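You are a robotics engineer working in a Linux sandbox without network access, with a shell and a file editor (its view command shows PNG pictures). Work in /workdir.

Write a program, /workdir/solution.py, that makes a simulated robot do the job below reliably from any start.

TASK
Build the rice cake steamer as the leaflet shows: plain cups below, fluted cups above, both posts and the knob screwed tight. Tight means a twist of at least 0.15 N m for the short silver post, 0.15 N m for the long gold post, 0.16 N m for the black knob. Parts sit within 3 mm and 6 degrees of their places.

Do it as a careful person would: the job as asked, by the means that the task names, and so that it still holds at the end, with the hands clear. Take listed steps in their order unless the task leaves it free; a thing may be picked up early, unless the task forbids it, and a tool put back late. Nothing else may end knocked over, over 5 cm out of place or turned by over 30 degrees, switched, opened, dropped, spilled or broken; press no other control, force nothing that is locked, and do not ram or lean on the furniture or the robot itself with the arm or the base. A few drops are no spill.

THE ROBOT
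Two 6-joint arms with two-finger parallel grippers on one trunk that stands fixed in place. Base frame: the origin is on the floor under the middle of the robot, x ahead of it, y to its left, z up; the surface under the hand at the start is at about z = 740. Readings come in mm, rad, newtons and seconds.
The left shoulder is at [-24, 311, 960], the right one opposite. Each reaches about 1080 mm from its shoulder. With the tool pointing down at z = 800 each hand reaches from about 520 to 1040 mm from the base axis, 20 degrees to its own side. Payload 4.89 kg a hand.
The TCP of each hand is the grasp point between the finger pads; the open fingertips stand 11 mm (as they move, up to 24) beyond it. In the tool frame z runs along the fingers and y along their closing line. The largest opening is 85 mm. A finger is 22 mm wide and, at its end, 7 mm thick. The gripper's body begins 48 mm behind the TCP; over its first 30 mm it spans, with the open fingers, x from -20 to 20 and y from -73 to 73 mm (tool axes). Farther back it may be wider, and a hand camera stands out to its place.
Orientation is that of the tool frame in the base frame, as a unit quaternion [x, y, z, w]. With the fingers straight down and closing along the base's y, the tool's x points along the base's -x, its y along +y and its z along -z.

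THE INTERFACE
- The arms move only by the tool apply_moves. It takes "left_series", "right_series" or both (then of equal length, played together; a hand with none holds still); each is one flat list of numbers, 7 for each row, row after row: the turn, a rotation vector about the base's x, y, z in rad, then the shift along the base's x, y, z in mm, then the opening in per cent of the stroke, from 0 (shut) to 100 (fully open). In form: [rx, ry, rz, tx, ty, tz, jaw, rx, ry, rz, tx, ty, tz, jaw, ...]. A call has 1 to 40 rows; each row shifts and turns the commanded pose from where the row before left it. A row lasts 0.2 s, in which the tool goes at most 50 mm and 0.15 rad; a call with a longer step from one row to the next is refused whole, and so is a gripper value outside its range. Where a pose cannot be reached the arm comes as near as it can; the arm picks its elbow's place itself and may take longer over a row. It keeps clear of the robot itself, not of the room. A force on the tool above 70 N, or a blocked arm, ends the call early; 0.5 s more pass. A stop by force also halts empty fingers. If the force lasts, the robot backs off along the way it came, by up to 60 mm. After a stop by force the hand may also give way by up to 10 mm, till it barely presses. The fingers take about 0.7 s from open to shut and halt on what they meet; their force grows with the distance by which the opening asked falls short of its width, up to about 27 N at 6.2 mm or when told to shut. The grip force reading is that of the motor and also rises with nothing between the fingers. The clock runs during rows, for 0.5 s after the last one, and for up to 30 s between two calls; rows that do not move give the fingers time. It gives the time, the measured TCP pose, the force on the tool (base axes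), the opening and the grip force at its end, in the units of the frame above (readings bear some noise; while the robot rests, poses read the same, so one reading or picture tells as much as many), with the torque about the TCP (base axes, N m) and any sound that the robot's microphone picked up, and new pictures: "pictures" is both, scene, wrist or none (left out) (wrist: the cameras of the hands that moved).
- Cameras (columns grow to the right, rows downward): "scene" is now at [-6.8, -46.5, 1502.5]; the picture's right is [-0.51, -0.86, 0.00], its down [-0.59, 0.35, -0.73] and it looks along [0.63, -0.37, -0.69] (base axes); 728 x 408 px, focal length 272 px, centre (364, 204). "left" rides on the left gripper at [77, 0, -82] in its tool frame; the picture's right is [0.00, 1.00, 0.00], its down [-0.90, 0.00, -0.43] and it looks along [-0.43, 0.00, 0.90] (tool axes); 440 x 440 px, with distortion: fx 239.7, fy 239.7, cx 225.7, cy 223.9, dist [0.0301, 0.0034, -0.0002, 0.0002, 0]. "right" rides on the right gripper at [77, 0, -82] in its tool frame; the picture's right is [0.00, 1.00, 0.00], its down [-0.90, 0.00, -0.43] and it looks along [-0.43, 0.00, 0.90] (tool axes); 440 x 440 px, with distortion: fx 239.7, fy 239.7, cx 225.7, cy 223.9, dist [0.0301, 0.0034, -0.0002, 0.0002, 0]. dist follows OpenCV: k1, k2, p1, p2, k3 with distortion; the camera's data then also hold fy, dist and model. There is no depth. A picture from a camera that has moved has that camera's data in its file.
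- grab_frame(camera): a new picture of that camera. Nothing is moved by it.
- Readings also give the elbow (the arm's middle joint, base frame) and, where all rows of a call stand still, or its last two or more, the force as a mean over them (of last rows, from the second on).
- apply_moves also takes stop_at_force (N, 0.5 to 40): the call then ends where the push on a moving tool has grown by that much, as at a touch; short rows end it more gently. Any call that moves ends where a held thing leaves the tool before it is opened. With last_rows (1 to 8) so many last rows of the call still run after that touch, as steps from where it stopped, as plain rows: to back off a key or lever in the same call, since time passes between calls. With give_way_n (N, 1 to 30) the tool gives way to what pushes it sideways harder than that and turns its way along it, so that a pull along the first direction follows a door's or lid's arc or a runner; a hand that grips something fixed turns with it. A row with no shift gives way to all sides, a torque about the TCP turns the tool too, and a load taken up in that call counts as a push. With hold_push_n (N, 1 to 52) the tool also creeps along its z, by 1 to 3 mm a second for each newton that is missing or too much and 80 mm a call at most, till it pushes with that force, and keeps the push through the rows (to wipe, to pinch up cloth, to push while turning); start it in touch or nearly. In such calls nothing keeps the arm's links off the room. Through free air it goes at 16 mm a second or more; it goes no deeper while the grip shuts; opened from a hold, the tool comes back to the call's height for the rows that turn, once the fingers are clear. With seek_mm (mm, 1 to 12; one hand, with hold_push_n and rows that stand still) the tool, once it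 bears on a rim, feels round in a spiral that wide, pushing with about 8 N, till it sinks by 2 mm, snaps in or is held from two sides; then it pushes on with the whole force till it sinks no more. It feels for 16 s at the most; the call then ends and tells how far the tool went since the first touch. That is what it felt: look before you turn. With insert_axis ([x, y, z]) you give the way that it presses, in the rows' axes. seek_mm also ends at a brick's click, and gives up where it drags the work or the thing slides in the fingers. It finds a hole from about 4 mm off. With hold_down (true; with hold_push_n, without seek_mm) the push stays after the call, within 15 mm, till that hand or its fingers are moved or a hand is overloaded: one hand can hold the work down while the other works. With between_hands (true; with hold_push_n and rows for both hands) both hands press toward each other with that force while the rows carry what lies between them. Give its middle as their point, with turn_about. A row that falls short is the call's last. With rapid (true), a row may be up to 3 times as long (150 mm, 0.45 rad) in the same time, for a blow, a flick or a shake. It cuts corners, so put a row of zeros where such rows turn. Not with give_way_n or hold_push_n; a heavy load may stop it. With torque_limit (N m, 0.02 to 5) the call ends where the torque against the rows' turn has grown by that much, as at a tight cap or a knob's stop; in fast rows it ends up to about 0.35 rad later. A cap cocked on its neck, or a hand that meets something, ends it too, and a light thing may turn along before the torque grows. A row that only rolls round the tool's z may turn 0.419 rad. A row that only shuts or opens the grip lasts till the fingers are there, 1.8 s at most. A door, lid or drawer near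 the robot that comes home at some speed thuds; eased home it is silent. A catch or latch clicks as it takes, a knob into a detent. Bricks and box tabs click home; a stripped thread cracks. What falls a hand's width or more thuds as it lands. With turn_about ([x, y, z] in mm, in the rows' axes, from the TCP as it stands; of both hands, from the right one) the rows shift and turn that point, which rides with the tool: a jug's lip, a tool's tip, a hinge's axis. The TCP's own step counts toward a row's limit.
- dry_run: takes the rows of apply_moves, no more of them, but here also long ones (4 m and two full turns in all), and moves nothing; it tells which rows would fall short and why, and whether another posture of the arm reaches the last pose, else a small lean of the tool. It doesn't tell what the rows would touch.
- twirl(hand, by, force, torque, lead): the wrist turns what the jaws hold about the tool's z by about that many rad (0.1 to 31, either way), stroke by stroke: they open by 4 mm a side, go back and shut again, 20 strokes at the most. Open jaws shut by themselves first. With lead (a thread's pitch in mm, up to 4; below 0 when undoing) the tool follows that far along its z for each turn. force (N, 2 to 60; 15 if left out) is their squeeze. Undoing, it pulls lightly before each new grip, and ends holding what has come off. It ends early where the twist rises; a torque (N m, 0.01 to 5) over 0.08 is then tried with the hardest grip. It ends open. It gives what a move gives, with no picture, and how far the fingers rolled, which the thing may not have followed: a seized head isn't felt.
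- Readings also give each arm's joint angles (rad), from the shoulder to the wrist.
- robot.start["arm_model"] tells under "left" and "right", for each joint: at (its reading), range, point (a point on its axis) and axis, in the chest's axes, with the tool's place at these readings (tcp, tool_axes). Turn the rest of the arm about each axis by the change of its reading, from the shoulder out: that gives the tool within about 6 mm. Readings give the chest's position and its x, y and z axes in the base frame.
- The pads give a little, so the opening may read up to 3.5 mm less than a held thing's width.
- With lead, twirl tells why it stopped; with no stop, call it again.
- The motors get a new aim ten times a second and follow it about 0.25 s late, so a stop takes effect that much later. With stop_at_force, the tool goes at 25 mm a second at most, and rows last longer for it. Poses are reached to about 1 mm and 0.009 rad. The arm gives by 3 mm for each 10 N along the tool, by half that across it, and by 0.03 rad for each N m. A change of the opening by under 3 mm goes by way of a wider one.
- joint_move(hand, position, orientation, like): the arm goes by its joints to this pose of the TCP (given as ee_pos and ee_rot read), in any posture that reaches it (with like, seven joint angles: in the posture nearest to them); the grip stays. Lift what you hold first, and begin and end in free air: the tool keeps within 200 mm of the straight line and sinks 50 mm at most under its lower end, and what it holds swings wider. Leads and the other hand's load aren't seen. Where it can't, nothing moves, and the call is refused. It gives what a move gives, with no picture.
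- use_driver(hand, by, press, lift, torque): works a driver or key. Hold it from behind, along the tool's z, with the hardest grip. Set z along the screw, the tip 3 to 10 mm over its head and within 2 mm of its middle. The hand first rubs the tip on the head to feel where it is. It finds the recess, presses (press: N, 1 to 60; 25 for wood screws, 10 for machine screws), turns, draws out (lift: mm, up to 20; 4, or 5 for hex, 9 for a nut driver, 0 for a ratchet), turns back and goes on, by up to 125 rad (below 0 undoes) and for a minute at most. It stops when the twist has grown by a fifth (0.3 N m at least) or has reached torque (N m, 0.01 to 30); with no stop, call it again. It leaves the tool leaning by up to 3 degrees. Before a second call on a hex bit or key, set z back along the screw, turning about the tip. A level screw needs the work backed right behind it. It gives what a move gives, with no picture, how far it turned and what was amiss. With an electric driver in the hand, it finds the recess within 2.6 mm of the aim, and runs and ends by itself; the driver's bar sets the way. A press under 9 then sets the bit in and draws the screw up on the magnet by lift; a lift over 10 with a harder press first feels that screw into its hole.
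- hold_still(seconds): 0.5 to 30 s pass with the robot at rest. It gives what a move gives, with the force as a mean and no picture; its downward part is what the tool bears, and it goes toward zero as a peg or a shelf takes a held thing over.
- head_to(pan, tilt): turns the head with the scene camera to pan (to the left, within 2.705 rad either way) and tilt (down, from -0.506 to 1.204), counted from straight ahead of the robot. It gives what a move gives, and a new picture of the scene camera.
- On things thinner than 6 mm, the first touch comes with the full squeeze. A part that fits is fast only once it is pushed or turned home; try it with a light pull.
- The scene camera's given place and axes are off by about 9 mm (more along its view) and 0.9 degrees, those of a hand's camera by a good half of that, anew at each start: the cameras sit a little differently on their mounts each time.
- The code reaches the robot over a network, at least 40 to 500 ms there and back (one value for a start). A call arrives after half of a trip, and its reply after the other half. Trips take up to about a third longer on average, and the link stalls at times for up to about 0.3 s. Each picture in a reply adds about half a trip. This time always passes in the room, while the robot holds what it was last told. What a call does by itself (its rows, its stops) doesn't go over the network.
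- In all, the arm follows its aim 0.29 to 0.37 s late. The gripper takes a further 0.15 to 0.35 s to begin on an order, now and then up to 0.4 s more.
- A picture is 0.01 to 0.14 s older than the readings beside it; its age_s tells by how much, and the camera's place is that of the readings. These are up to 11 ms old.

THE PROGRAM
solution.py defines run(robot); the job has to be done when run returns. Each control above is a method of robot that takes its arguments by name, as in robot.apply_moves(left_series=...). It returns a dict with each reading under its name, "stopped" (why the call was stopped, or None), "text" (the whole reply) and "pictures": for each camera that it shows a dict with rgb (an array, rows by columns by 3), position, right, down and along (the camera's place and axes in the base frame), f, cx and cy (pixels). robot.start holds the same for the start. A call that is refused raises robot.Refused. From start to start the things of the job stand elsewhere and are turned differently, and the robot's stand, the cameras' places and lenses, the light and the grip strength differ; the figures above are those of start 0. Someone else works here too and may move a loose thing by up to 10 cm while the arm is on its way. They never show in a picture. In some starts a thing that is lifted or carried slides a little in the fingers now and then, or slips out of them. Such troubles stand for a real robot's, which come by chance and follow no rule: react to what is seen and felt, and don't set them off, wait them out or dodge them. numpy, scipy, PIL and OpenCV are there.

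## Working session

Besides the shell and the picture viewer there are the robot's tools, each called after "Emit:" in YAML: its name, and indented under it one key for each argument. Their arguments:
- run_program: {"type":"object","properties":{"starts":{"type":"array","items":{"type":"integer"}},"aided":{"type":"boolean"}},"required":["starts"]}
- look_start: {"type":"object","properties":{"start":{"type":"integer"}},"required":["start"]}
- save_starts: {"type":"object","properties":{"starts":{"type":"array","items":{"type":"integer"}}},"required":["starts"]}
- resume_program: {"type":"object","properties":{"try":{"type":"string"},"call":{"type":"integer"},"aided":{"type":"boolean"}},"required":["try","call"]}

Start 0 reads:
clock: 0.0
left_ee_pos: [469.8, -65.8, 995.9]
left_ee_rot: [0.0, 1.0, 0.0, 0.0]
left_wrist_force: [0.3, -0.1, -0.3]
left_wrist_torque: [0.01, -0.02, 0.0]
left_width: 85.5
left_gripper_force: 0.1
left_joint angles: [0.658, 0.356, 0.0, 1.527, 1.883, 1.571, 0.658]
left_elbow: [172.3, 326.4, 1358.5]
right_ee_pos: [413.1, -542.1, 1009.4]
right_ee_rot: [0.0, 1.0, 0.0, 0.0]
right_wrist_force: [-0.1, -0.4, 0.7]
right_wrist_torque: [0.01, -0.01, 0.02]
right_width: 85.1
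right_gripper_force: 0.0
right_joint angles: [-0.7, -0.302, 0.0, 2.168, 1.868, 1.571, -0.7]
right_elbow: [-32.9, -333.9, 1368.8]
chest position: [-0.1, -0.1, 959.8]
chest axes: [[1.0, 0.0, 0.0], [0.0, 1.0, 0.0], [0.0, 0.0, 1.0]]
head pan, tilt: [-0.531, 0.757]
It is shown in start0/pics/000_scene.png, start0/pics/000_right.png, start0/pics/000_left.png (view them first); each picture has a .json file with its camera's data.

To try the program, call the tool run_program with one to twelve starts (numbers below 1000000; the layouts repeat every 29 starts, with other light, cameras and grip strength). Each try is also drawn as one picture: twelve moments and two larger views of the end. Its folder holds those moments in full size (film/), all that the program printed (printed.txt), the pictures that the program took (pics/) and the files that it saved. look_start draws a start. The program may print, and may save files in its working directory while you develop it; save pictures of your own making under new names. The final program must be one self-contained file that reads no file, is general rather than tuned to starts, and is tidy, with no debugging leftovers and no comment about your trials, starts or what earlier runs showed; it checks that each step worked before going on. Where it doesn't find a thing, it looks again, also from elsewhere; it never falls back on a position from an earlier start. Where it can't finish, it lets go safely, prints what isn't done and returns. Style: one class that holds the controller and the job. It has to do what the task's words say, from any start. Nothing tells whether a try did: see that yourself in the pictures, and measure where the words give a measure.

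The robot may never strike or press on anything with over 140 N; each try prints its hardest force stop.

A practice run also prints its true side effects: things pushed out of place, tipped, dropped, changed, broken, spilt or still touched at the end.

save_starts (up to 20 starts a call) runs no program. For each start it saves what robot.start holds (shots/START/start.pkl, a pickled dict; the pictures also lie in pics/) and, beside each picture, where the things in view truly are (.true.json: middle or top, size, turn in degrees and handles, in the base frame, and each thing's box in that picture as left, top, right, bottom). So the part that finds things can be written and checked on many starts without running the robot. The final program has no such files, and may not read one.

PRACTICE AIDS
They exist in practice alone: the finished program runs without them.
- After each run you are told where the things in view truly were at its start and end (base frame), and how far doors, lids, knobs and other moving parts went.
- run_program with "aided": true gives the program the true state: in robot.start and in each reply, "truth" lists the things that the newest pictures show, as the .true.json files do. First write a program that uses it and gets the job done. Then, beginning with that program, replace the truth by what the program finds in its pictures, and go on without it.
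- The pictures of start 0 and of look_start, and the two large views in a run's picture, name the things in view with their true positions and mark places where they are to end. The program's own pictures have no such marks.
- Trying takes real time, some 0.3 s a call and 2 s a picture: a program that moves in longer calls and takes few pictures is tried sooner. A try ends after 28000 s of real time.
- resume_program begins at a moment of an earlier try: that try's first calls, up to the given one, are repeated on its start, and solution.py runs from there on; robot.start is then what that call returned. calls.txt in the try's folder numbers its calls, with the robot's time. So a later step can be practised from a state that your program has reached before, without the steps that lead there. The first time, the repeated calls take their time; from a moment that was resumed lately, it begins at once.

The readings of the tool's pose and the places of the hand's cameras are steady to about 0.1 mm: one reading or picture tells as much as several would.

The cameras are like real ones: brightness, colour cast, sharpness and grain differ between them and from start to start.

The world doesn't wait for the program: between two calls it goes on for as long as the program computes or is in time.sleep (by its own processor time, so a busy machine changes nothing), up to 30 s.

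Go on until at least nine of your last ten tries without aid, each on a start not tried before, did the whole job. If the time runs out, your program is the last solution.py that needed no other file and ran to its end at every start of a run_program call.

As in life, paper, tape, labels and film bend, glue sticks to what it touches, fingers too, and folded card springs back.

```bash
cd /workdir; ls -laR . | head -50; cat start0/pics/*.json; nproc; free -g
```

```text
.:
total 16
drwxr-xr-x  4 agent agent 4096 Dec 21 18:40 .
drwxr-xr-x 22 root  root  4096 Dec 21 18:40 ..
drwxr-xr-x  2 agent agent 4096 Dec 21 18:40 pics
drwxr-xr-x  3 agent agent 4096 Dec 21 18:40 start0

./pics:
total 8
drwxr-xr-x 2 agent agent 4096 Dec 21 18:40 .
drwxr-xr-x 4 agent agent 4096 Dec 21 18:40 ..

./start0:
total 12
drwxr-xr-x 3 agent agent 4096 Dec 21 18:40 .
drwxr-xr-x 4 agent agent 4096 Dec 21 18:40 ..
drwxr-xr-x 2 agent agent 4096 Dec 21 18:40 pics

./start0/pics:
total 964
drwxr-xr-x 2 agent agent   4096 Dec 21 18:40 .
drwxr-xr-x 3 agent agent   4096 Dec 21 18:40 ..
-rw-r--r-- 1 agent agent    268 Jan  1  1970 000_left.json
-rw-r--r-- 1 agent agent 284352 Jan  1  1970 000_left.png
-rw-r--r-- 1 agent agent    272 Jan  1  1970 000_right.json
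-rw-r--r-- 1 agent agent 274932 Jan  1  1970 000_right.png
-rw-r--r-- 1 agent agent    196 Jan  1  1970 000_scene.json
-rw-r--r-- 1 agent agent 399439 Jan  1  1970 000_scene.png
{"position": [393.0, -65.6, 1077.4], "right": [-0.0007, 1.0, 0.0008], "down": [0.903, 0.0004, 0.4295], "along": [0.4295, 0.001, -0.903], "f": 239.7, "cx": 225.7, "cy": 223.9, "fy": 239.7, "dist": [0.0301, 0.0034, -0.0002, 0.0002, 0], "model": "radial", "age_s": 0.042}{"position": [336.2, -541.7, 1091.0], "right": [-0.0009, 1.0, 0.0002], "down": [0.9029, 0.0007, 0.4297], "along": [0.4297, 0.0005, -0.9029], "f": 239.7, "cx": 225.7, "cy": 223.9, "fy": 239.7, "dist": [0.0301, 0.0034, -0.0002, 0.0002, 0], "model": "radial", "age_s": 0.026}{"position": [-6.8, -46.5, 1502.5], "right": [-0.5063, -0.8624, 0.0], "down": [-0.5926, 0.3479, -0.7265], "along": [0.6265, -0.3678, -0.6872], "f": 272.1, "cx": 364.0, "cy": 204.0, "age_s": 0.027}2
               total        used        free      shared  buff/cache   available
Mem:               3           0           3           0           0           3
Swap:              0           0           0
```

View /workdir/start0/pics/000_scene.png

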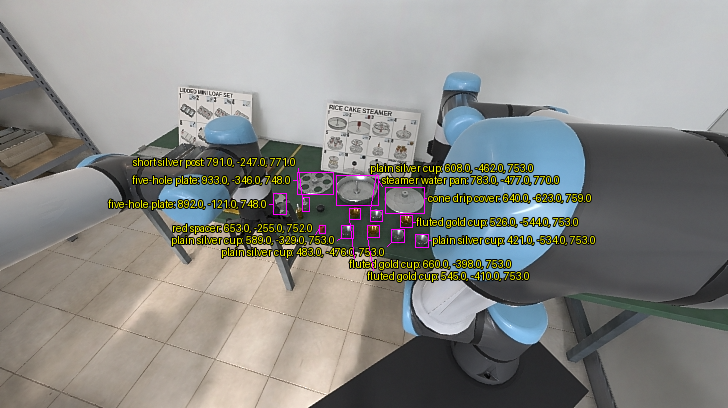

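View /workdir/start0/pics/000_right.png

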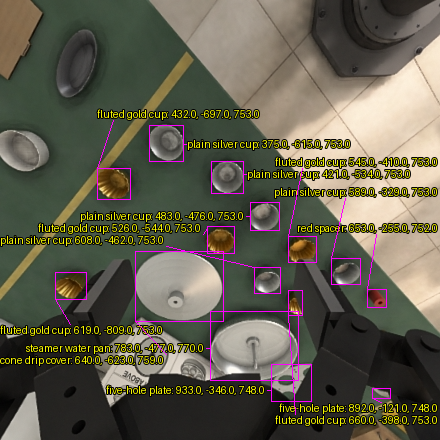

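View /workdir/start0/pics/000_left.png

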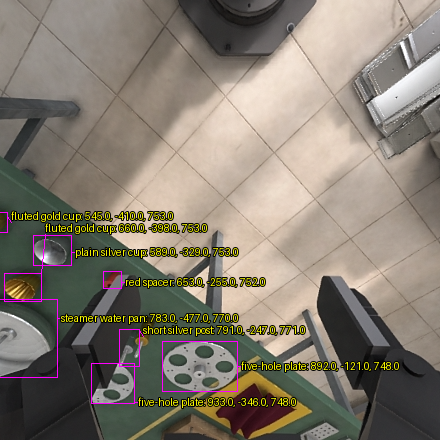

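Emit:
save_starts:
  starts: [0,1,2,3,4,5,6,7,8,9,10,11,12,13,14,15,16,17,18,19]

```text
shots/0: start.pkl, pics/000_scene.true.json, pics/000_right.true.json, pics/000_left.true.json
shots/1: start.pkl, pics/000_scene.true.json, pics/000_right.true.json, pics/000_left.true.json
shots/2: start.pkl, pics/000_scene.true.json, pics/000_right.true.json, pics/000_left.true.json
shots/3: start.pkl, pics/000_scene.true.json, pics/000_right.true.json, pics/000_left.true.json
shots/4: start.pkl, pics/000_scene.true.json, pics/000_right.true.json, pics/000_left.true.json
shots/5: start.pkl, pics/000_scene.true.json, pics/000_right.true.json, pics/000_left.true.json
shots/6: start.pkl, pics/000_scene.true.json, pics/000_right.true.json, pics/000_left.true.json
shots/7: start.pkl, pics/000_scene.true.json, pics/000_right.true.json, pics/000_left.true.json
shots/8: start.pkl, pics/000_scene.true.json, pics/000_right.true.json, pics/000_left.true.json
shots/9: start.pkl, pics/000_scene.true.json, pics/000_right.true.json, pics/000_left.true.json
shots/10: start.pkl, pics/000_scene.true.json, pics/000_right.true.json, pics/000_left.true.json
shots/11: start.pkl, pics/000_scene.true.json, pics/000_right.true.json, pics/000_left.true.json
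shots/12: start.pkl, pics/000_scene.true.json, pics/000_right.true.json, pics/000_left.true.json
shots/13: start.pkl, pics/000_scene.true.json, pics/000_right.true.json, pics/000_left.true.json
shots/14: start.pkl, pics/000_scene.true.json, pics/000_right.true.json, pics/000_left.true.json
shots/15: start.pkl, pics/000_scene.true.json, pics/000_right.true.json, pics/000_left.true.json
shots/16: start.pkl, pics/000_scene.true.json, pics/000_right.true.json, pics/000_left.true.json
shots/17: start.pkl, pics/000_scene.true.json, pics/000_right.true.json, pics/000_left.true.json
shots/18: start.pkl, pics/000_scene.true.json, pics/000_right.true.json, pics/000_left.true.json
shots/19: start.pkl, pics/000_scene.true.json, pics/000_right.true.json, pics/000_left.true.json
```

Emit:
look_start:
  start: 1

```text
clock: 0.0
left_ee_pos: [557.7, -56.9, 1070.2]
left_ee_rot: [0.0, 1.0, 0.0, 0.0]
left_wrist_force: [0.2, -0.1, -0.7]
left_wrist_torque: [-0.01, -0.01, 0.03]
left_width: 85.1
left_gripper_force: 0.0
left_joint angles: [0.569, 0.45, 0.0, 1.197, 1.648, 1.571, 0.569]
left_elbow: [213.6, 313.2, 1341.6]
right_ee_pos: [438.7, -532.9, 1082.4]
right_ee_rot: [0.0, 1.0, 0.0, 0.0]
right_wrist_force: [0.2, 0.6, -0.7]
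right_wrist_torque: [0.01, -0.01, 0.03]
right_width: 85.2
right_gripper_force: 0.0
right_joint angles: [-0.635, -0.281, 0.0, 1.963, 1.684, 1.571, -0.635]
right_elbow: [-31.1, -343.8, 1367.7]
chest position: [-0.1, -0.0, 959.9]
chest axes: [[1.0, 0.0, 0.0], [0.0, 1.0, 0.0], [0.0, 0.0, 1.0]]
head pan, tilt: [-0.475, 0.787]
pictures: runs/002_start1/pics/000_scene.png, runs/002_start1/pics/000_right.png, runs/002_start1/pics/000_left.png
```

```bash
cd /workdir; cat shots/0/pics/000_scene.true.json; echo; cat shots/0/pics/000_right.true.json; echo; python3 -c "
import pickle
d=pickle.load(open('shots/0/start.pkl','rb'))
for k,v in d.items():
    if k!='pictures': print(k,':',v)
for k,v in d['pictures'].items(): print(k,{a:(b if a!='rgb' else b.shape) for a,b in v.items()})
"; python3 -c "import cv2,scipy,numpy,sys;print(cv2.__version__,scipy.__version__,numpy.__version__,sys.version)"; pip list 2>/dev/null
```

```text
{"time_s": 0.0, "things": [{"name": "steamer water pan", "centre": [783.0, -477.0, 770.0], "size": [174.0, 174.0, 61.0], "yaw": -135.0, "tilt": 0, "foot_top_z": [740.0, 801.0], "box": [336, 175, 378, 205]}, {"name": "red spacer", "centre": [653.0, -255.0, 752.0], "size": [20.0, 20.0, 24.0], "yaw": 28.0, "tilt": 0, "foot_top_z": [740.0, 764.0], "box": [319, 225, 325, 233]}, {"name": "five-hole plate", "centre": [933.0, -346.0, 748.0], "size": [156.0, 156.0, 16.0], "yaw": -135.0, "tilt": 0, "foot_top_z": [740.0, 756.0], "box": [297, 172, 333, 194]}, {"name": "plain silver cup", "centre": [589.0, -329.0, 753.0], "size": [45.0, 45.0, 26.0], "yaw": -47.0, "tilt": 0, "foot_top_z": [740.0, 766.0], "box": [341, 225, 353, 238]}, {"name": "plain silver cup", "centre": [375.0, -615.0, 753.0], "size": [45.0, 45.0, 26.0], "yaw": 169.0, "tilt": 0, "foot_top_z": [740.0, 766.0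]}, {"name": "plain silver cup", "centre": [483.0, -476.0, 753.0], "size": [45.0, 45.0, 26.0], "yaw": -177.0, "tilt": 0, "foot_top_z": [740.0, 766.0], "box": [391, 229, 404, 242]}, {"name": "plain silver cup", "centre": [608.0, -462.0, 753.0], "size": [45.0, 45.0, 26.0], "yaw": 49.0, "tilt": 0, "foot_top_z": [740.0, 766.0], "box": [370, 210, 382, 221]}, {"name": "plain silver cup", "centre": [421.0, -534.0, 753.0], "size": [45.0, 45.0, 26.0], "yaw": 162.0, "tilt": 0, "foot_top_z": [740.0, 766.0], "box": [415, 234, 428, 247]}, {"name": "five-hole plate", "centre": [892.0, -121.0, 748.0], "size": [156.0, 156.0, 16.0], "yaw": 150.0, "tilt": 0, "foot_top_z": [740.0, 756.0], "box": [273, 193, 286, 214]}, {"name": "fluted gold cup", "centre": [660.0, -398.0, 753.0], "size": [45.0, 45.0, 26.0], "yaw": 41.0, "tilt": 0, "foot_top_z": [740.0, 766.0], "box": [349, 208, 360, 219]}, {"name": "fluted gold cup", "centre": [545.0, -410.0, 753.0], "size": [45.0, 45.0, 26.0], "yaw": 20.0, "tilt": 0, "foot_top_z": [740.0, 766.0], "box": [367, 225, 379, 237]}, {"name": "fluted gold cup", "centre": [526.0, -544.0, 753.0], "size": [45.0, 45.0, 26.0], "yaw": -140.0, "tilt": 0, "foot_top_z": [740.0, 766.0], "box": [400, 215, 412, 227]}, {"name": "fluted gold cup", "centre": [432.0, -697.0, 753.0], "size": [45.0, 45.0, 26.0], "yaw": 86.0, "tilt": 0, "foot_top_z": [740.0, 766.0]}, {"name": "fluted gold cup", "centre": [619.0, -809.0, 753.0], "size": [45.0, 45.0, 26.0], "yaw": -21.0, "tilt": 0, "foot_top_z": [740.0, 766.0]}, {"name": "cone drip cover", "centre": [640.0, -623.0, 759.0], "size": [164.0, 164.0, 38.0], "yaw": 128.0, "tilt": 0, "foot_top_z": [740.0, 778.0], "box": [385, 187, 424, 213]}, {"name": "short silver post", "centre": [791.0, -247.0, 771.0], "size": [22.0, 22.0, 63.0], "yaw": -24.0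, "tilt": 0, "foot_top_z": [740.0, 803.0], "box": [302, 197, 309, 211]}]}
{"time_s": 0.0, "things": [{"name": "steamer water pan", "centre": [783.0, -477.0, 770.0], "size": [174.0, 174.0, 61.0], "yaw": -135.0, "tilt": 0, "foot_top_z": [740.0, 801.0], "box": [210, 311, 298, 380]}, {"name": "red spacer", "centre": [653.0, -255.0, 752.0], "size": [20.0, 20.0, 24.0], "yaw": 28.0, "tilt": 0, "foot_top_z": [740.0, 764.0], "box": [367, 289, 386, 307]}, {"name": "five-hole plate", "centre": [933.0, -346.0, 748.0], "size": [156.0, 156.0, 16.0], "yaw": -135.0, "tilt": 0, "foot_top_z": [740.0, 756.0], "box": [271, 364, 311, 401]}, {"name": "plain silver cup", "centre": [589.0, -329.0, 753.0], "size": [45.0, 45.0, 26.0], "yaw": -47.0, "tilt": 0, "foot_top_z": [740.0, 766.0], "box": [331, 258, 360, 284]}, {"name": "plain silver cup", "centre": [375.0, -615.0, 753.0], "size": [45.0, 45.0, 26.0], "yaw": 169.0, "tilt": 0, "foot_top_z": [740.0, 766.0], "box": [149, 125, 183, 161]}, {"name": "plain silver cup", "centre": [483.0, -476.0, 753.0], "size": [45.0, 45.0, 26.0], "yaw": -177.0, "tilt": 0, "foot_top_z": [740.0, 766.0], "box": [250, 202, 279, 230]}, {"name": "plain silver cup", "centre": [608.0, -462.0, 753.0], "size": [45.0, 45.0, 26.0], "yaw": 49.0, "tilt": 0, "foot_top_z": [740.0, 766.0], "box": [254, 267, 280, 293]}, {"name": "plain silver cup", "centre": [421.0, -534.0, 753.0], "size": [45.0, 45.0, 26.0], "yaw": 162.0, "tilt": 0, "foot_top_z": [740.0, 766.0], "box": [211, 161, 243, 193]}, {"name": "five-hole plate", "centre": [892.0, -121.0, 748.0], "size": [156.0, 156.0, 16.0], "yaw": 150.0, "tilt": 0, "foot_top_z": [740.0, 756.0], "box": [372, 388, 390, 398]}, {"name": "fluted gold cup", "centre": [660.0, -398.0, 753.0], "size": [45.0, 45.0, 26.0], "yaw": 41.0, "tilt": 0, "foot_top_z":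 [740.0, 766.0], "box": [288, 290, 302, 315]}, {"name": "fluted gold cup", "centre": [545.0, -410.0, 753.0], "size": [45.0, 45.0, 26.0], "yaw": 20.0, "tilt": 0, "foot_top_z": [740.0, 766.0], "box": [288, 236, 316, 262]}, {"name": "fluted gold cup", "centre": [526.0, -544.0, 753.0], "size": [45.0, 45.0, 26.0], "yaw": -140.0, "tilt": 0, "foot_top_z": [740.0, 766.0], "box": [207, 226, 234, 253]}, {"name": "fluted gold cup", "centre": [432.0, -697.0, 753.0], "size": [45.0, 45.0, 26.0], "yaw": 86.0, "tilt": 0, "foot_top_z": [740.0, 766.0], "box": [97, 168, 130, 199]}, {"name": "fluted gold cup", "centre": [619.0, -809.0, 753.0], "size": [45.0, 45.0, 26.0], "yaw": -21.0, "tilt": 0, "foot_top_z": [740.0, 766.0], "box": [55, 272, 86, 299]}, {"name": "cone drip cover", "centre": [640.0, -623.0, 759.0], "size": [164.0, 164.0, 38.0], "yaw": 128.0, "tilt": 0, "foot_top_z": [740.0, 778.0], "box": [135, 251, 223, 321]}, {"name": "short silver post", "centre": [791.0, -247.0, 771.0], "size": [22.0, 22.0, 63.0], "yaw": -24.0, "tilt": 0, "foot_top_z": [740.0, 803.0]}]}
stopped : None
text : clock: 0.0
left_ee_pos: [469.8, -65.8, 995.9]
left_ee_rot: [0.0, 1.0, 0.0, 0.0]
left_wrist_force: [0.3, -0.1, -0.3]
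left_wrist_torque: [0.01, -0.02, 0.0]
left_width: 85.5
left_gripper_force: 0.1
left_joint angles: [0.658, 0.356, 0.0, 1.527, 1.883, 1.571, 0.658]
left_elbow: [172.3, 326.4, 1358.5]
right_ee_pos: [413.1, -542.1, 1009.4]
right_ee_rot: [0.0, 1.0, 0.0, 0.0]
right_wrist_force: [-0.1, -0.4, 0.7]
right_wrist_torque: [0.01, -0.01, 0.02]
right_width: 85.1
right_gripper_force: 0.0
right_joint angles: [-0.7, -0.302, 0.0, 2.168, 1.868, 1.571, -0.7]
right_elbow: [-32.9, -333.9, 1368.8]
chest position: [-0.1, -0.1, 959.8]
chest axes: [[1.0, 0.0, 0.0], [0.0, 1.0, 0.0], [0.0, 0.0, 1.0]]
head pan, tilt: [-0.531, 0.757]
clock : 0.0
left_ee_pos : [469.8, -65.8, 995.9]
left_ee_rot : [0.0, 1.0, 0.0, 0.0]
left_wrist_force : [0.3, -0.1, -0.3]
left_wrist_torque : [0.01, -0.02, 0.0]
left_width : 85.5
left_gripper_force : 0.1
left_joint angles : [0.658, 0.356, 0.0, 1.527, 1.883, 1.571, 0.658]
left_elbow : [172.3, 326.4, 1358.5]
right_ee_pos : [413.1, -542.1, 1009.4]
right_ee_rot : [0.0, 1.0, 0.0, 0.0]
right_wrist_force : [-0.1, -0.4, 0.7]
right_wrist_torque : [0.01, -0.01, 0.02]
right_width : 85.1
right_gripper_force : 0.0
right_joint angles : [-0.7, -0.302, 0.0, 2.168, 1.868, 1.571, -0.7]
right_elbow : [-32.9, -333.9, 1368.8]
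chest position : [-0.1, -0.1, 959.8]
chest axes : [[1.0, 0.0, 0.0], [0.0, 1.0, 0.0], [0.0, 0.0, 1.0]]
head pan, tilt : [-0.531, 0.757]
arm_model : {'left': {'at': [0.65764, 0.35622, 0.0, 1.52716, 1.88321, 1.5708, 0.65764], 'range': [[-2.96706, 2.96706], [-1.65806, 1.95477], [0.0, 0.0], [0.03491, 2.86234], [-1.15192, 4.76475], [-2.96706, 2.96706], [-3.05433, 3.05433]], 'point': [[60.0, 420.0, 0.0], [-24.3, 310.8, 0.0], [-24.3, 310.8, 0.0], [173.0, 323.9, 398.3], [468.2, 95.9, 277.8], [390.6, -4.6, 277.8], [469.7, -65.8, 177.8]], 'axis': [[0.0, 0.0, -1.0], [0.6112, 0.7915, 0.0], [0.0, 0.0, 0.0], [0.6112, 0.7915, 0.0], [-0.6112, -0.7915, 0.0], [0.7915, -0.6112, 0.0], [0.0001, 0.0, 1.0]], 'slides': [False, False, False, False, False, False, False], 'tcp': [469.7, -65.8, 35.8], 'tool_axes': [[-1.0, 0.0, 0.0001], [0.0, 1.0, 0.0], [-0.0001, 0.0, -1.0]]}, 'right': {'at': [-0.7004, -0.30177, 0.0, 2.1684, 1.86715, 1.57115, -0.7004], 'range': [[-2.96706, 2.96706], [-1.65806, 1.95477], [0.0, 0.0], [0.03491, 2.86234], [-1.15192, 4.76475], [-2.96706, 2.96706], [-3.05433, 3.05433]], 'point': [[60.0, -420.0, 0.0], [148.9, -314.5, 0.0], [148.9, -314.5, 0.0], [-32.0, -333.3, 405.8], [254.7, -574.9, 291.5], [336.5, -477.8, 291.5], [413.0, -542.3, 191.5]], 'axis': [[0.0, 0.0, 1.0], [0.6445, 0.7646, 0.0], [0.0, 0.0, 0.0], [0.6445, 0.7646, 0.0], [-0.6445, -0.7646, 0.0], [-0.7646, 0.6445, -0.0004], [0.0001, -0.0005, -1.0]], 'slides': [False, False, False, False, False, False, False], 'tcp': [413.0, -542.4, 49.5], 'tool_axes': [[-1.0, -0.0001, -0.0001], [-0.0001, 1.0, -0.0005], [0.0001, -0.0005, -1.0]]}}
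scene {'position': array([  -6.8,  -46.5, 1502.5]), 'right': array([-0.5063, -0.8624,  0.    ]), 'down': array([-0.5926,  0.3479, -0.7265]), 'along': array([ 0.6265, -0.3678, -0.6872]), 'f': 272.1, 'cx': 364.0, 'cy': 204.0, 'age_s': 0.027, 'rgb': (408, 728, 3)}
right {'position': array([ 336.2, -541.7, 1091. ]), 'right': array([-9.e-04,  1.e+00,  2.e-04]), 'down': array([9.029e-01, 7.000e-04, 4.297e-01]), 'along': array([ 4.297e-01,  5.000e-04, -9.029e-01]), 'f': 239.7, 'cx': 225.7, 'cy': 223.9, 'fy': 239.7, 'dist': array([ 0.0301,  0.0034, -0.0002,  0.0002,  0.    ]), 'model': 'radial', 'age_s': 0.026, 'rgb': (440, 440, 3)}
left {'position': array([ 393. ,  -65.6, 1077.4]), 'right': array([-7.e-04,  1.e+00,  8.e-04]), 'down': array([9.030e-01, 4.000e-04, 4.295e-01]), 'along': array([ 0.4295,  0.001 , -0.903 ]), 'f': 239.7, 'cx': 225.7, 'cy': 223.9, 'fy': 239.7, 'dist': array([ 0.0301,  0.0034, -0.0002,  0.0002,  0.    ]), 'model': 'radial', 'age_s': 0.042, 'rgb': (440, 440, 3)}
4.12.0 1.16.1 2.3.5 3.13.15 (main, Aug  5 2026, 12:25:43) [GCC 15.3.0]
```

View /workdir/runs/002_start1/pics/000_scene.png

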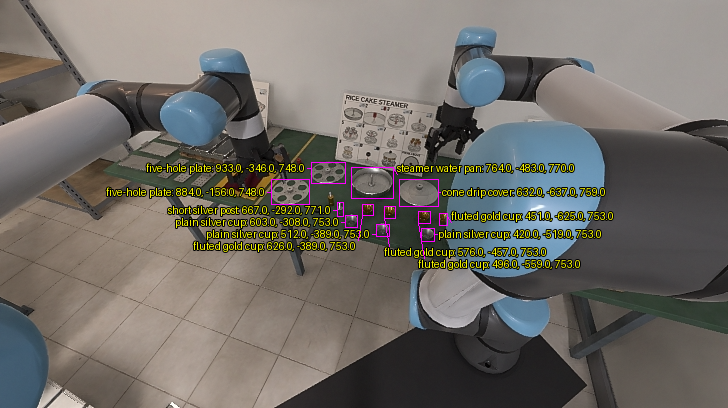

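Emit:
save_starts:
  starts: [20,21,22,23,24,25,26,27,28]

```text
shots/20: start.pkl, pics/000_scene.true.json, pics/000_right.true.json, pics/000_left.true.json
shots/21: start.pkl, pics/000_scene.true.json, pics/000_right.true.json, pics/000_left.true.json
shots/22: start.pkl, pics/000_scene.true.json, pics/000_right.true.json, pics/000_left.true.json
shots/23: start.pkl, pics/000_scene.true.json, pics/000_right.true.json, pics/000_left.true.json
shots/24: start.pkl, pics/000_scene.true.json, pics/000_right.true.json, pics/000_left.true.json
shots/25: start.pkl, pics/000_scene.true.json, pics/000_right.true.json, pics/000_left.true.json
shots/26: start.pkl, pics/000_scene.true.json, pics/000_right.true.json, pics/000_left.true.json
shots/27: start.pkl, pics/000_scene.true.json, pics/000_right.true.json, pics/000_left.true.json
shots/28: start.pkl, pics/000_scene.true.json, pics/000_right.true.json, pics/000_left.true.json
```

```bash
cd /workdir; cat > lay.py <<'E'
import json,pickle,numpy as np
import collections
for s in range(29):
    T={}
    for c in ['scene','left','right']:
        for t in json.load(open(f'shots/{s}/pics/000_{c}.true.json'))['things']:
            T[(t['name'],tuple(t['centre']))]=t
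    d=pickle.load(open(f'shots/{s}/start.pkl','rb'))
    print('==',s,d['left_ee_pos'],d['right_ee_pos'],d['head pan, tilt'],d['chest position'])
    g=collections.defaultdict(list)
    for k,t in sorted(T.items()): g[t['name']].append((int(t['centre'][0]),int(t['centre'][1]),int(t['yaw'])))
    for k,v in g.items(): print('   ',k,v, [t for kk,t in T.items() if kk[0]==k][0]['size'] if s<3 else '', [t for kk,t in T.items() if kk[0]==k][0]['foot_top_z'])
E
python3 lay.py | head -150
```

```text
== 0 [469.8, -65.8, 995.9] [413.1, -542.1, 1009.4] [-0.531, 0.757] [-0.1, -0.1, 959.8]
    cone drip cover [(640, -623, 128)] [164.0, 164.0, 38.0] [740.0, 778.0]
    five-hole plate [(892, -121, 150), (933, -346, -135)] [156.0, 156.0, 16.0] [740.0, 756.0]
    fluted gold cup [(432, -697, 86), (526, -544, -140), (545, -410, 20), (619, -809, -21), (660, -398, 41)] [45.0, 45.0, 26.0] [740.0, 766.0]
    plain silver cup [(375, -615, 169), (421, -534, 162), (483, -476, -177), (589, -329, -47), (608, -462, 49)] [45.0, 45.0, 26.0] [740.0, 766.0]
    red spacer [(653, -255, 28)] [20.0, 20.0, 24.0] [740.0, 764.0]
    short silver post [(791, -247, -24)] [22.0, 22.0, 63.0] [740.0, 803.0]
    steamer water pan [(783, -477, -135)] [174.0, 174.0, 61.0] [740.0, 801.0]
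== 1 [557.7, -56.9, 1070.2] [438.7, -532.9, 1082.4] [-0.475, 0.787] [-0.1, -0.0, 959.9]
    cone drip cover [(632, -637, 137)] [164.0, 164.0, 38.0] [740.0, 778.0]
    five-hole plate [(884, -156, -110), (933, -346, -135)] [156.0, 156.0, 16.0] [740.0, 756.0]
    fluted gold cup [(451, -625, 76), (496, -559, 162), (497, -740, 55), (576, -457, 162), (626, -389, 1)] [45.0, 45.0, 26.0] [740.0, 766.0]
    plain silver cup [(361, -584, -40), (410, -717, -48), (420, -519, 162), (512, -389, 131), (603, -308, -53)] [45.0, 45.0, 26.0] [740.0, 766.0]
    red spacer [(1055, -250, -73)] [20.0, 20.0, 24.0] [740.0, 764.0]
    short silver post [(667, -292, -29)] [22.0, 22.0, 63.0] [740.0, 803.0]
    steamer water pan [(764, -483, -145)] [174.0, 174.0, 61.0] [740.0, 801.0]
== 2 [472.4, -43.1, 1011.0] [315.9, -788.8, 989.0] [-0.531, 0.785] [-0.0, -0.0, 960.0]
    cone drip cover [(626, -704, 135)] [164.0, 164.0, 38.0] [740.0, 778.0]
    five-hole plate [(884, -226, -110), (933, -417, -135)] [156.0, 156.0, 16.0] [740.0, 756.0]
    fluted gold cup [(326, -671, 84), (427, -725, 75), (446, -590, -123), (484, -501, 135), (617, -491, 142)] [45.0, 45.0, 26.0] [740.0, 766.0]
    plain silver cup [(485, -649, 39), (546, -569, 126), (565, -852, 171), (575, -432, -99), (655, -403, -58)] [45.0, 45.0, 26.0] [740.0, 766.0]
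    red spacer [(825, -368, -131)] [20.0, 20.0, 24.0] [740.0, 764.0]
    short silver post [(783, -340, 15)] [22.0, 22.0, 63.0] [740.0, 803.0]
    steamer water pan [(767, -534, -135)] [174.0, 174.0, 61.0] [740.0, 801.0]
== 3 [556.3, -68.6, 1073.3] [495.1, -549.7, 1024.0] [-0.457, 0.82] [-0.0, -0.0, 959.8]
    cone drip cover [(626, -633, 135)]  [740.0, 778.0]
    five-hole plate [(866, -129, 59), (933, -346, -135)]  [740.0, 756.0]
    fluted gold cup [(434, -714, 12), (480, -576, -140), (530, -749, -58), (609, -437, 153), (676, -268, 19)]  [740.0, 766.0]
    plain silver cup [(346, -600, 75), (367, -490, 110), (469, -467, 24), (571, -365, 121), (720, -326, -130)]  [740.0, 766.0]
    red spacer [(694, -376, 13)]  [740.0, 764.0]
    short silver post [(750, -218, -72)]  [740.0, 803.0]
    steamer water pan [(772, -481, -144)]  [740.0, 801.0]
== 4 [554.0, -84.8, 997.2] [445.1, -586.2, 997.5] [-0.548, 0.766] [0.2, -0.0, 960.0]
    cone drip cover [(614, -640, 140)]  [740.0, 778.0]
    five-hole plate [(854, -105, 146), (1053, -313, 132)]  [740.0, 756.0]
    fluted gold cup [(315, -630, -101), (409, -671, -71), (509, -539, -38), (595, -468, 138), (708, -345, -153)]  [740.0, 766.0]
    plain silver cup [(391, -570, -160), (436, -506, -164), (512, -422, -7), (615, -388, 84), (741, -263, 161)]  [740.0, 766.0]
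    red spacer [(922, -260, -63)]  [740.0, 764.0]
    short silver post [(953, -366, 137)]  [740.0, 803.0]
    steamer water pan [(770, -497, -134)]  [740.0, 801.0]
== 5 [559.1, -40.1, 1021.5] [317.6, -789.9, 1084.0] [-0.572, 0.756] [-0.1, 0.0, 960.1]
    cone drip cover [(595, -653, 138)]  [740.0, 778.0]
    five-hole plate [(865, -106, -50), (939, -318, -134)]  [740.0, 756.0]
    fluted gold cup [(467, -592, 134), (479, -784, -85), (539, -530, 133), (636, -425, 115), (683, -361, 176)]  [740.0, 766.0]
    plain silver cup [(389, -613, 135), (425, -534, 173), (526, -421, 146), (578, -342, 174), (585, -480, -38)]  [740.0, 766.0]
    red spacer [(802, -303, 55)]  [740.0, 764.0]
    short silver post [(715, -190, -23)]  [740.0, 803.0]
    steamer water pan [(783, -478, -132)]  [740.0, 801.0]
== 6 [559.2, -35.0, 1030.8] [527.9, -563.6, 1057.8] [-0.56, 0.787] [-0.0, 0.0, 960.0]
    cone drip cover [(626, -633, 135)]  [740.0, 778.0]
    five-hole plate [(844, -149, -58), (933, -346, -135)]  [740.0, 756.0]
    fluted gold cup [(437, -644, -93), (503, -554, -163), (531, -726, -143), (546, -499, -43), (628, -442, 135)]  [740.0, 766.0]
    plain silver cup [(321, -608, -92), (403, -527, 165), (479, -450, 170), (561, -387, 141), (650, -284, 148)]  [740.0, 766.0]
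    red spacer [(769, -304, 152)]  [740.0, 764.0]
    short silver post [(716, -193, 124)]  [740.0, 803.0]
    steamer water pan [(771, -478, -134)]  [740.0, 801.0]
== 7 [559.6, -35.7, 979.9] [465.8, -631.6, 980.6] [-0.698, 0.757] [0.0, 0.2, 960.0]
    cone drip cover [(629, -617, 134)]  [740.0, 778.0]
    five-hole plate [(853, -145, 140), (933, -346, -135)]  [740.0, 756.0]
    fluted gold cup [(377, -715, 49), (483, -731, -101), (504, -550, -40), (576, -488, 148), (619, -413, 124)]  [740.0, 766.0]
    plain silver cup [(332, -628, 38), (444, -618, 128), (444, -493, 142), (536, -395, -28), (659, -273, 50)]  [740.0, 766.0]
    red spacer [(733, -293, 42)]  [740.0, 764.0]
    short silver post [(811, -268, 104)]  [740.0, 803.0]
    steamer water pan [(774, -478, -140)]  [740.0, 801.0]
== 8 [465.2, -92.6, 1057.5] [415.4, -462.9, 996.8] [-0.497, 0.78] [0.1, -0.0, 960.0]
    cone drip cover [(634, -616, 138)]  [740.0, 778.0]
    five-hole plate [(884, -156, -110), (933, -346, -135)]  [740.0, 756.0]
    fluted gold cup [(347, -669, -19), (434, -618, 66), (466, -462, 164), (525, -520, 159), (608, -444, 134)]  [740.0, 766.0]
    plain silver cup [(366, -578, -173), (419, -525, 174), (451, -742, 69), (572, -371, -178), (737, -279, -41)]  [740.0, 766.0]
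    red spacer [(677, -371, 67)]  [740.0, 764.0]
    short silver post [(679, -254, 56)]  [740.0, 803.0]
    steamer water pan [(772, -472, -141)]  [740.0, 801.0]
== 9 [559.6, -35.8, 1046.6] [434.5, -675.1, 1083.9] [-0.623, 0.777] [0.0, 0.0, 959.9]
    cone drip cover [(607, -647, -136)]  [740.0, 778.0]
    five-hole plate [(820, -180, 127), (891, -374, -138)]  [740.0, 756.0]
    fluted gold cup [(332, -736, -151), (497, -724, -88), (538, -538, -45), (613, -447, 134), (623, -297, -28)]  [740.0, 766.0]
    plain silver cup [(404, -655, 170), (424, -521, -46), (464, -592, 131), (466, -430, 149), (565, -382, -102)]  [740.0, 766.0]
    red spacer [(1016, -309, -64)]  [740.0, 764.0]
    short silver post [(656, -362, 120)]  [740.0, 803.0]
    steamer water pan [(750, -502, -134)]  [740.0, 801.0]
== 10 [380.5, -75.2, 1082.3] [457.1, -513.4, 1004.1] [-0.508, 0.777] [0.0, 0.0, 959.8]
    cone drip cover [(635, -634, 139)]  [740.0, 778.0]
    five-hole plate [(887, -114, 40), (996, -274, 140)]  [740.0, 756.0]
    fluted gold cup [(519, -701, -133), (540, -534, -47), (588, -472, 138), (645, -417, 139), (684, -350, 160)]  [740.0, 766.0]
    plain silver cup [(404, -570, 72), (467, -497, 177), (578, -366, 135), (602, -821, -139), (605, -295, 161)]  [740.0, 766.0]
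    red spacer [(850, -259, -35)]  [740.0, 764.0]
    short silver post [(747, -224, -72)]  [740.0, 803.0]
    steamer water pan [(805, -452, -133)]  [740.0, 801.0]
== 11 [559.0, -41.0, 1079.6] [148.9, -791.8, 1086.1] [-0.904, 0.728] [-0.2, -0.0, 959.9]
    cone drip cover [(537, -719, -49)]  [740.0, 778.0]
    five-hole plate [(724, -233, 126), (863, -375, -133)]  [740.0, 756.0]
    fluted gold cup [(352, -751, 134), (390, -669, -59), (438, -620, 143), (520, -507, 147), (580, -464, -24)]  [740.0, 766.0]
    plain silver cup [(283, -635, -48), (402, -543, 161), (442, -482, 147), (466, -848, 173), (507, -411, 15)]  [740.0, 766.0]
    red spacer [(556, -353, 82)]  [740.0, 764.0]
    short silver post [(663, -384, 30)]  [740.0, 803.0]
    steamer water pan [(680, -557, -135)]  [740.0, 801.0]
== 12 [556.5, -66.7, 1045.6] [454.5, -575.6, 1015.0] [-0.588, 0.771] [-0.0, 0.2, 960.0]
    cone drip cover [(579, -683, 132)]  [740.0, 778.0]
    five-hole plate [(849, -191, -110), (898, -382, -135)]  [740.0, 756.0]
    fluted gold cup [(402, -767, -162), (449, -620, 167), (506, -554, 158), (569, -489, 156), (641, -423, 137)]  [740.0, 766.0]
    plain silver cup [(285, -636, 47), (324, -707, -8), (383, -564, -129), (469, -454, 139), (687, -266, 142)]  [740.0, 766.0]
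    red spacer [(549, -423, -172)]  [740.0, 764.0]
    short silver post [(746, -312, 155)]  [740.0, 803.0]
    steamer water pan [(731, -521, -134)]  [740.0, 801.0]
== 13 [560.2, -19.6, 1022.6] [311.5, -783.9, 1083.2] [-0.483, 0.834] [-0.1, 0.1, 960.0]
    cone drip cover [(595, -650, 135)]  [740.0, 778.0]
    five-hole plate [(849, -191, -110), (898, -382, -135)]  [740.0, 756.0]
    fluted gold cup [(298, -702, 140), (430, -607, -134), (439, -776, -159), (493, -560, 169), (581, -460, -137)]  [740.0, 766.0]
    plain silver cup [(342, -591, -29), (367, -671, -54), (429, -493, 163), (493, -447, -104), (536, -379, -178)]  [740.0, 766.0]
    red spacer [(721, -304, -89)]  [740.0, 764.0]
    short silver post [(660, -396, -140)]  [740.0, 803.0]
    steamer water pan [(728, -498, -131)]  [740.0, 801.0]
== 14 [467.4, -81.5, 1074.5] [344.7, -517.5, 1045.7] [-0.52, 0.792] [0.1, -0.1, 960.1]
    cone drip cover [(626, -633, 135)]  [740.0, 778.0]
    five-hole plate [(862, -104, -17), (953, -320, -136)]  [740.0, 756.0]
    fluted gold cup [(411, -694, -150), (487, -554, 167), (524, -780, 77), (575, -481, -147), (660, -276, -25)]  [740.0, 766.0]
    plain silver cup [(320, -626, 123), (376, -536, -172), (449, -480, 155), (523, -410, 121), (571, -356, -44)]  [740.0, 766.0]
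    red spacer [(800, -316, -103)]  [740.0, 764.0]
    short silver post [(748, -201, -25)]  [740.0, 803.0]
    steamer water pan [(780, -468, -136)]  [740.0, 801.0]
== 15 [595.7, -42.8, 1003.5] [502.0, -594.3, 1015.2] [-0.499, 0.791] [0.1, -0.1, 960.0]
    cone drip cover [(626, -644, 137)]  [740.0, 778.0]
    five-hole plate [(884, -156, -110), (933, -346, -135)]  [740.0, 756.0]
    fluted gold cup [(293, -625, -64), (457, -494, 89), (470, -725, 120), (577, -465, 139), (636, -430, 130)]  [740.0, 766.0]
    plain silver cup [(346, -566, -65), (438, -578, -139), (520, -419, 143), (526, -539, -9), (530, -820, -69)]  [740.0, 766.0]
    red spacer [(743, -307, 8)]  [740.0, 764.0]
    short silver post [(686, -241, 162)]  [740.0, 803.0]
    steamer water pan [(771, -478, -136)]  [740.0, 801.0]
== 16 [560.1, -12.9, 1067.0] [454.0, -527.4, 989.0] [-0.531, 0.785] [-0.0, -0.1, 959.8]
    cone drip cover [(622, -616, 133)]  [740.0, 778.0]
    five-hole plate [(868, -145, -136), (932, -340, -129)]  [740.0, 756.0]
    fluted gold cup [(406, -529, 164), (422, -641, -171), (475, -709, 119), (582, -474, 151), (620, -401, 135)]  [740.0, 766.0]
    plain silver cup [(338, -596, 171), (488, -556, -39), (509, -435, -172), (716, -320, -53), (795, -289, -94)]  [740.0, 766.0]
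    red spacer [(669, -377, 18)]  [740.0, 764.0]
    short silver post [(746, -208, -63)]  [740.0, 803.0]
    steamer water pan [(782, -470, -133)]  [740.0, 801.0]
== 17 [604.1, -23.2, 977.2] [368.0, -477.5, 984.5] [-0.541, 0.773] [0.0, -0.0, 960.0]
    cone drip cover [(628, -625, 127)]  [740.0, 778.0]
    five-hole plate [(876, -117, 89), (933, -346, -135)]  [740.0, 756.0]
    fluted gold cup [(344, -681, -53), (493, -701, 118), (500, -557, 139), (568, -361, 164), (617, -409, 132)]  [740.0, 766.0]
    plain silver cup [(326, -588, -144), (410, -617, -104), (427, -514, 152), (526, -427, 139), (637, -314, 97)]  [740.0, 766.0]
    red spacer [(702, -216, -51)]  [740.0, 764.0]
    short silver post [(686, -261, 52)]  [740.0, 803.0]
    steamer water pan [(788, -464, -139)]  [740.0, 801.0]
== 18 [559.6, -32.7, 1057.0] [470.5, -642.6, 1015.9] [-0.452, 0.796] [-0.1, 0.1, 960.1]
    cone drip cover [(627, -636, 136)]  [740.0, 778.0]
    five-hole plate [(860, -108, 173), (933, -346, -135)]  [740.0, 756.0]
    fluted gold cup [(440, -656, -38), (511, -567, -176), (512, -721, 83), (551, -799, -42), (632, -420, 135)]  [740.0, 766.0]
    plain silver cup [(339, -609, -89), (414, -547, 136), (451, -443, -12), (570, -363, -149), (585, -477, -55)]  [740.0, 766.0]
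    red spacer [(632, -310, 106)]  [740.0, 764.0]Exception ignored on flushing sys.stdout:
BrokenPipeError: [Errno 32] Broken pipe
```

```bash
cd /workdir; python3 -c "
import cv2,numpy as np
for k in range(2):
    ims=[cv2.imread(f'shots/{s}/pics/000_scene.png')[40:340,130:600] for s in range(k*16,min(29,k*16+16))]
    while len(ims)<16: ims.append(ims[0]*0)
    cv2.imwrite(f'pics/m{k}.png',np.vstack([np.hstack(ims[i*4:i*4+4]) for i in range(4)]))
"
```

```text
(no output)
```

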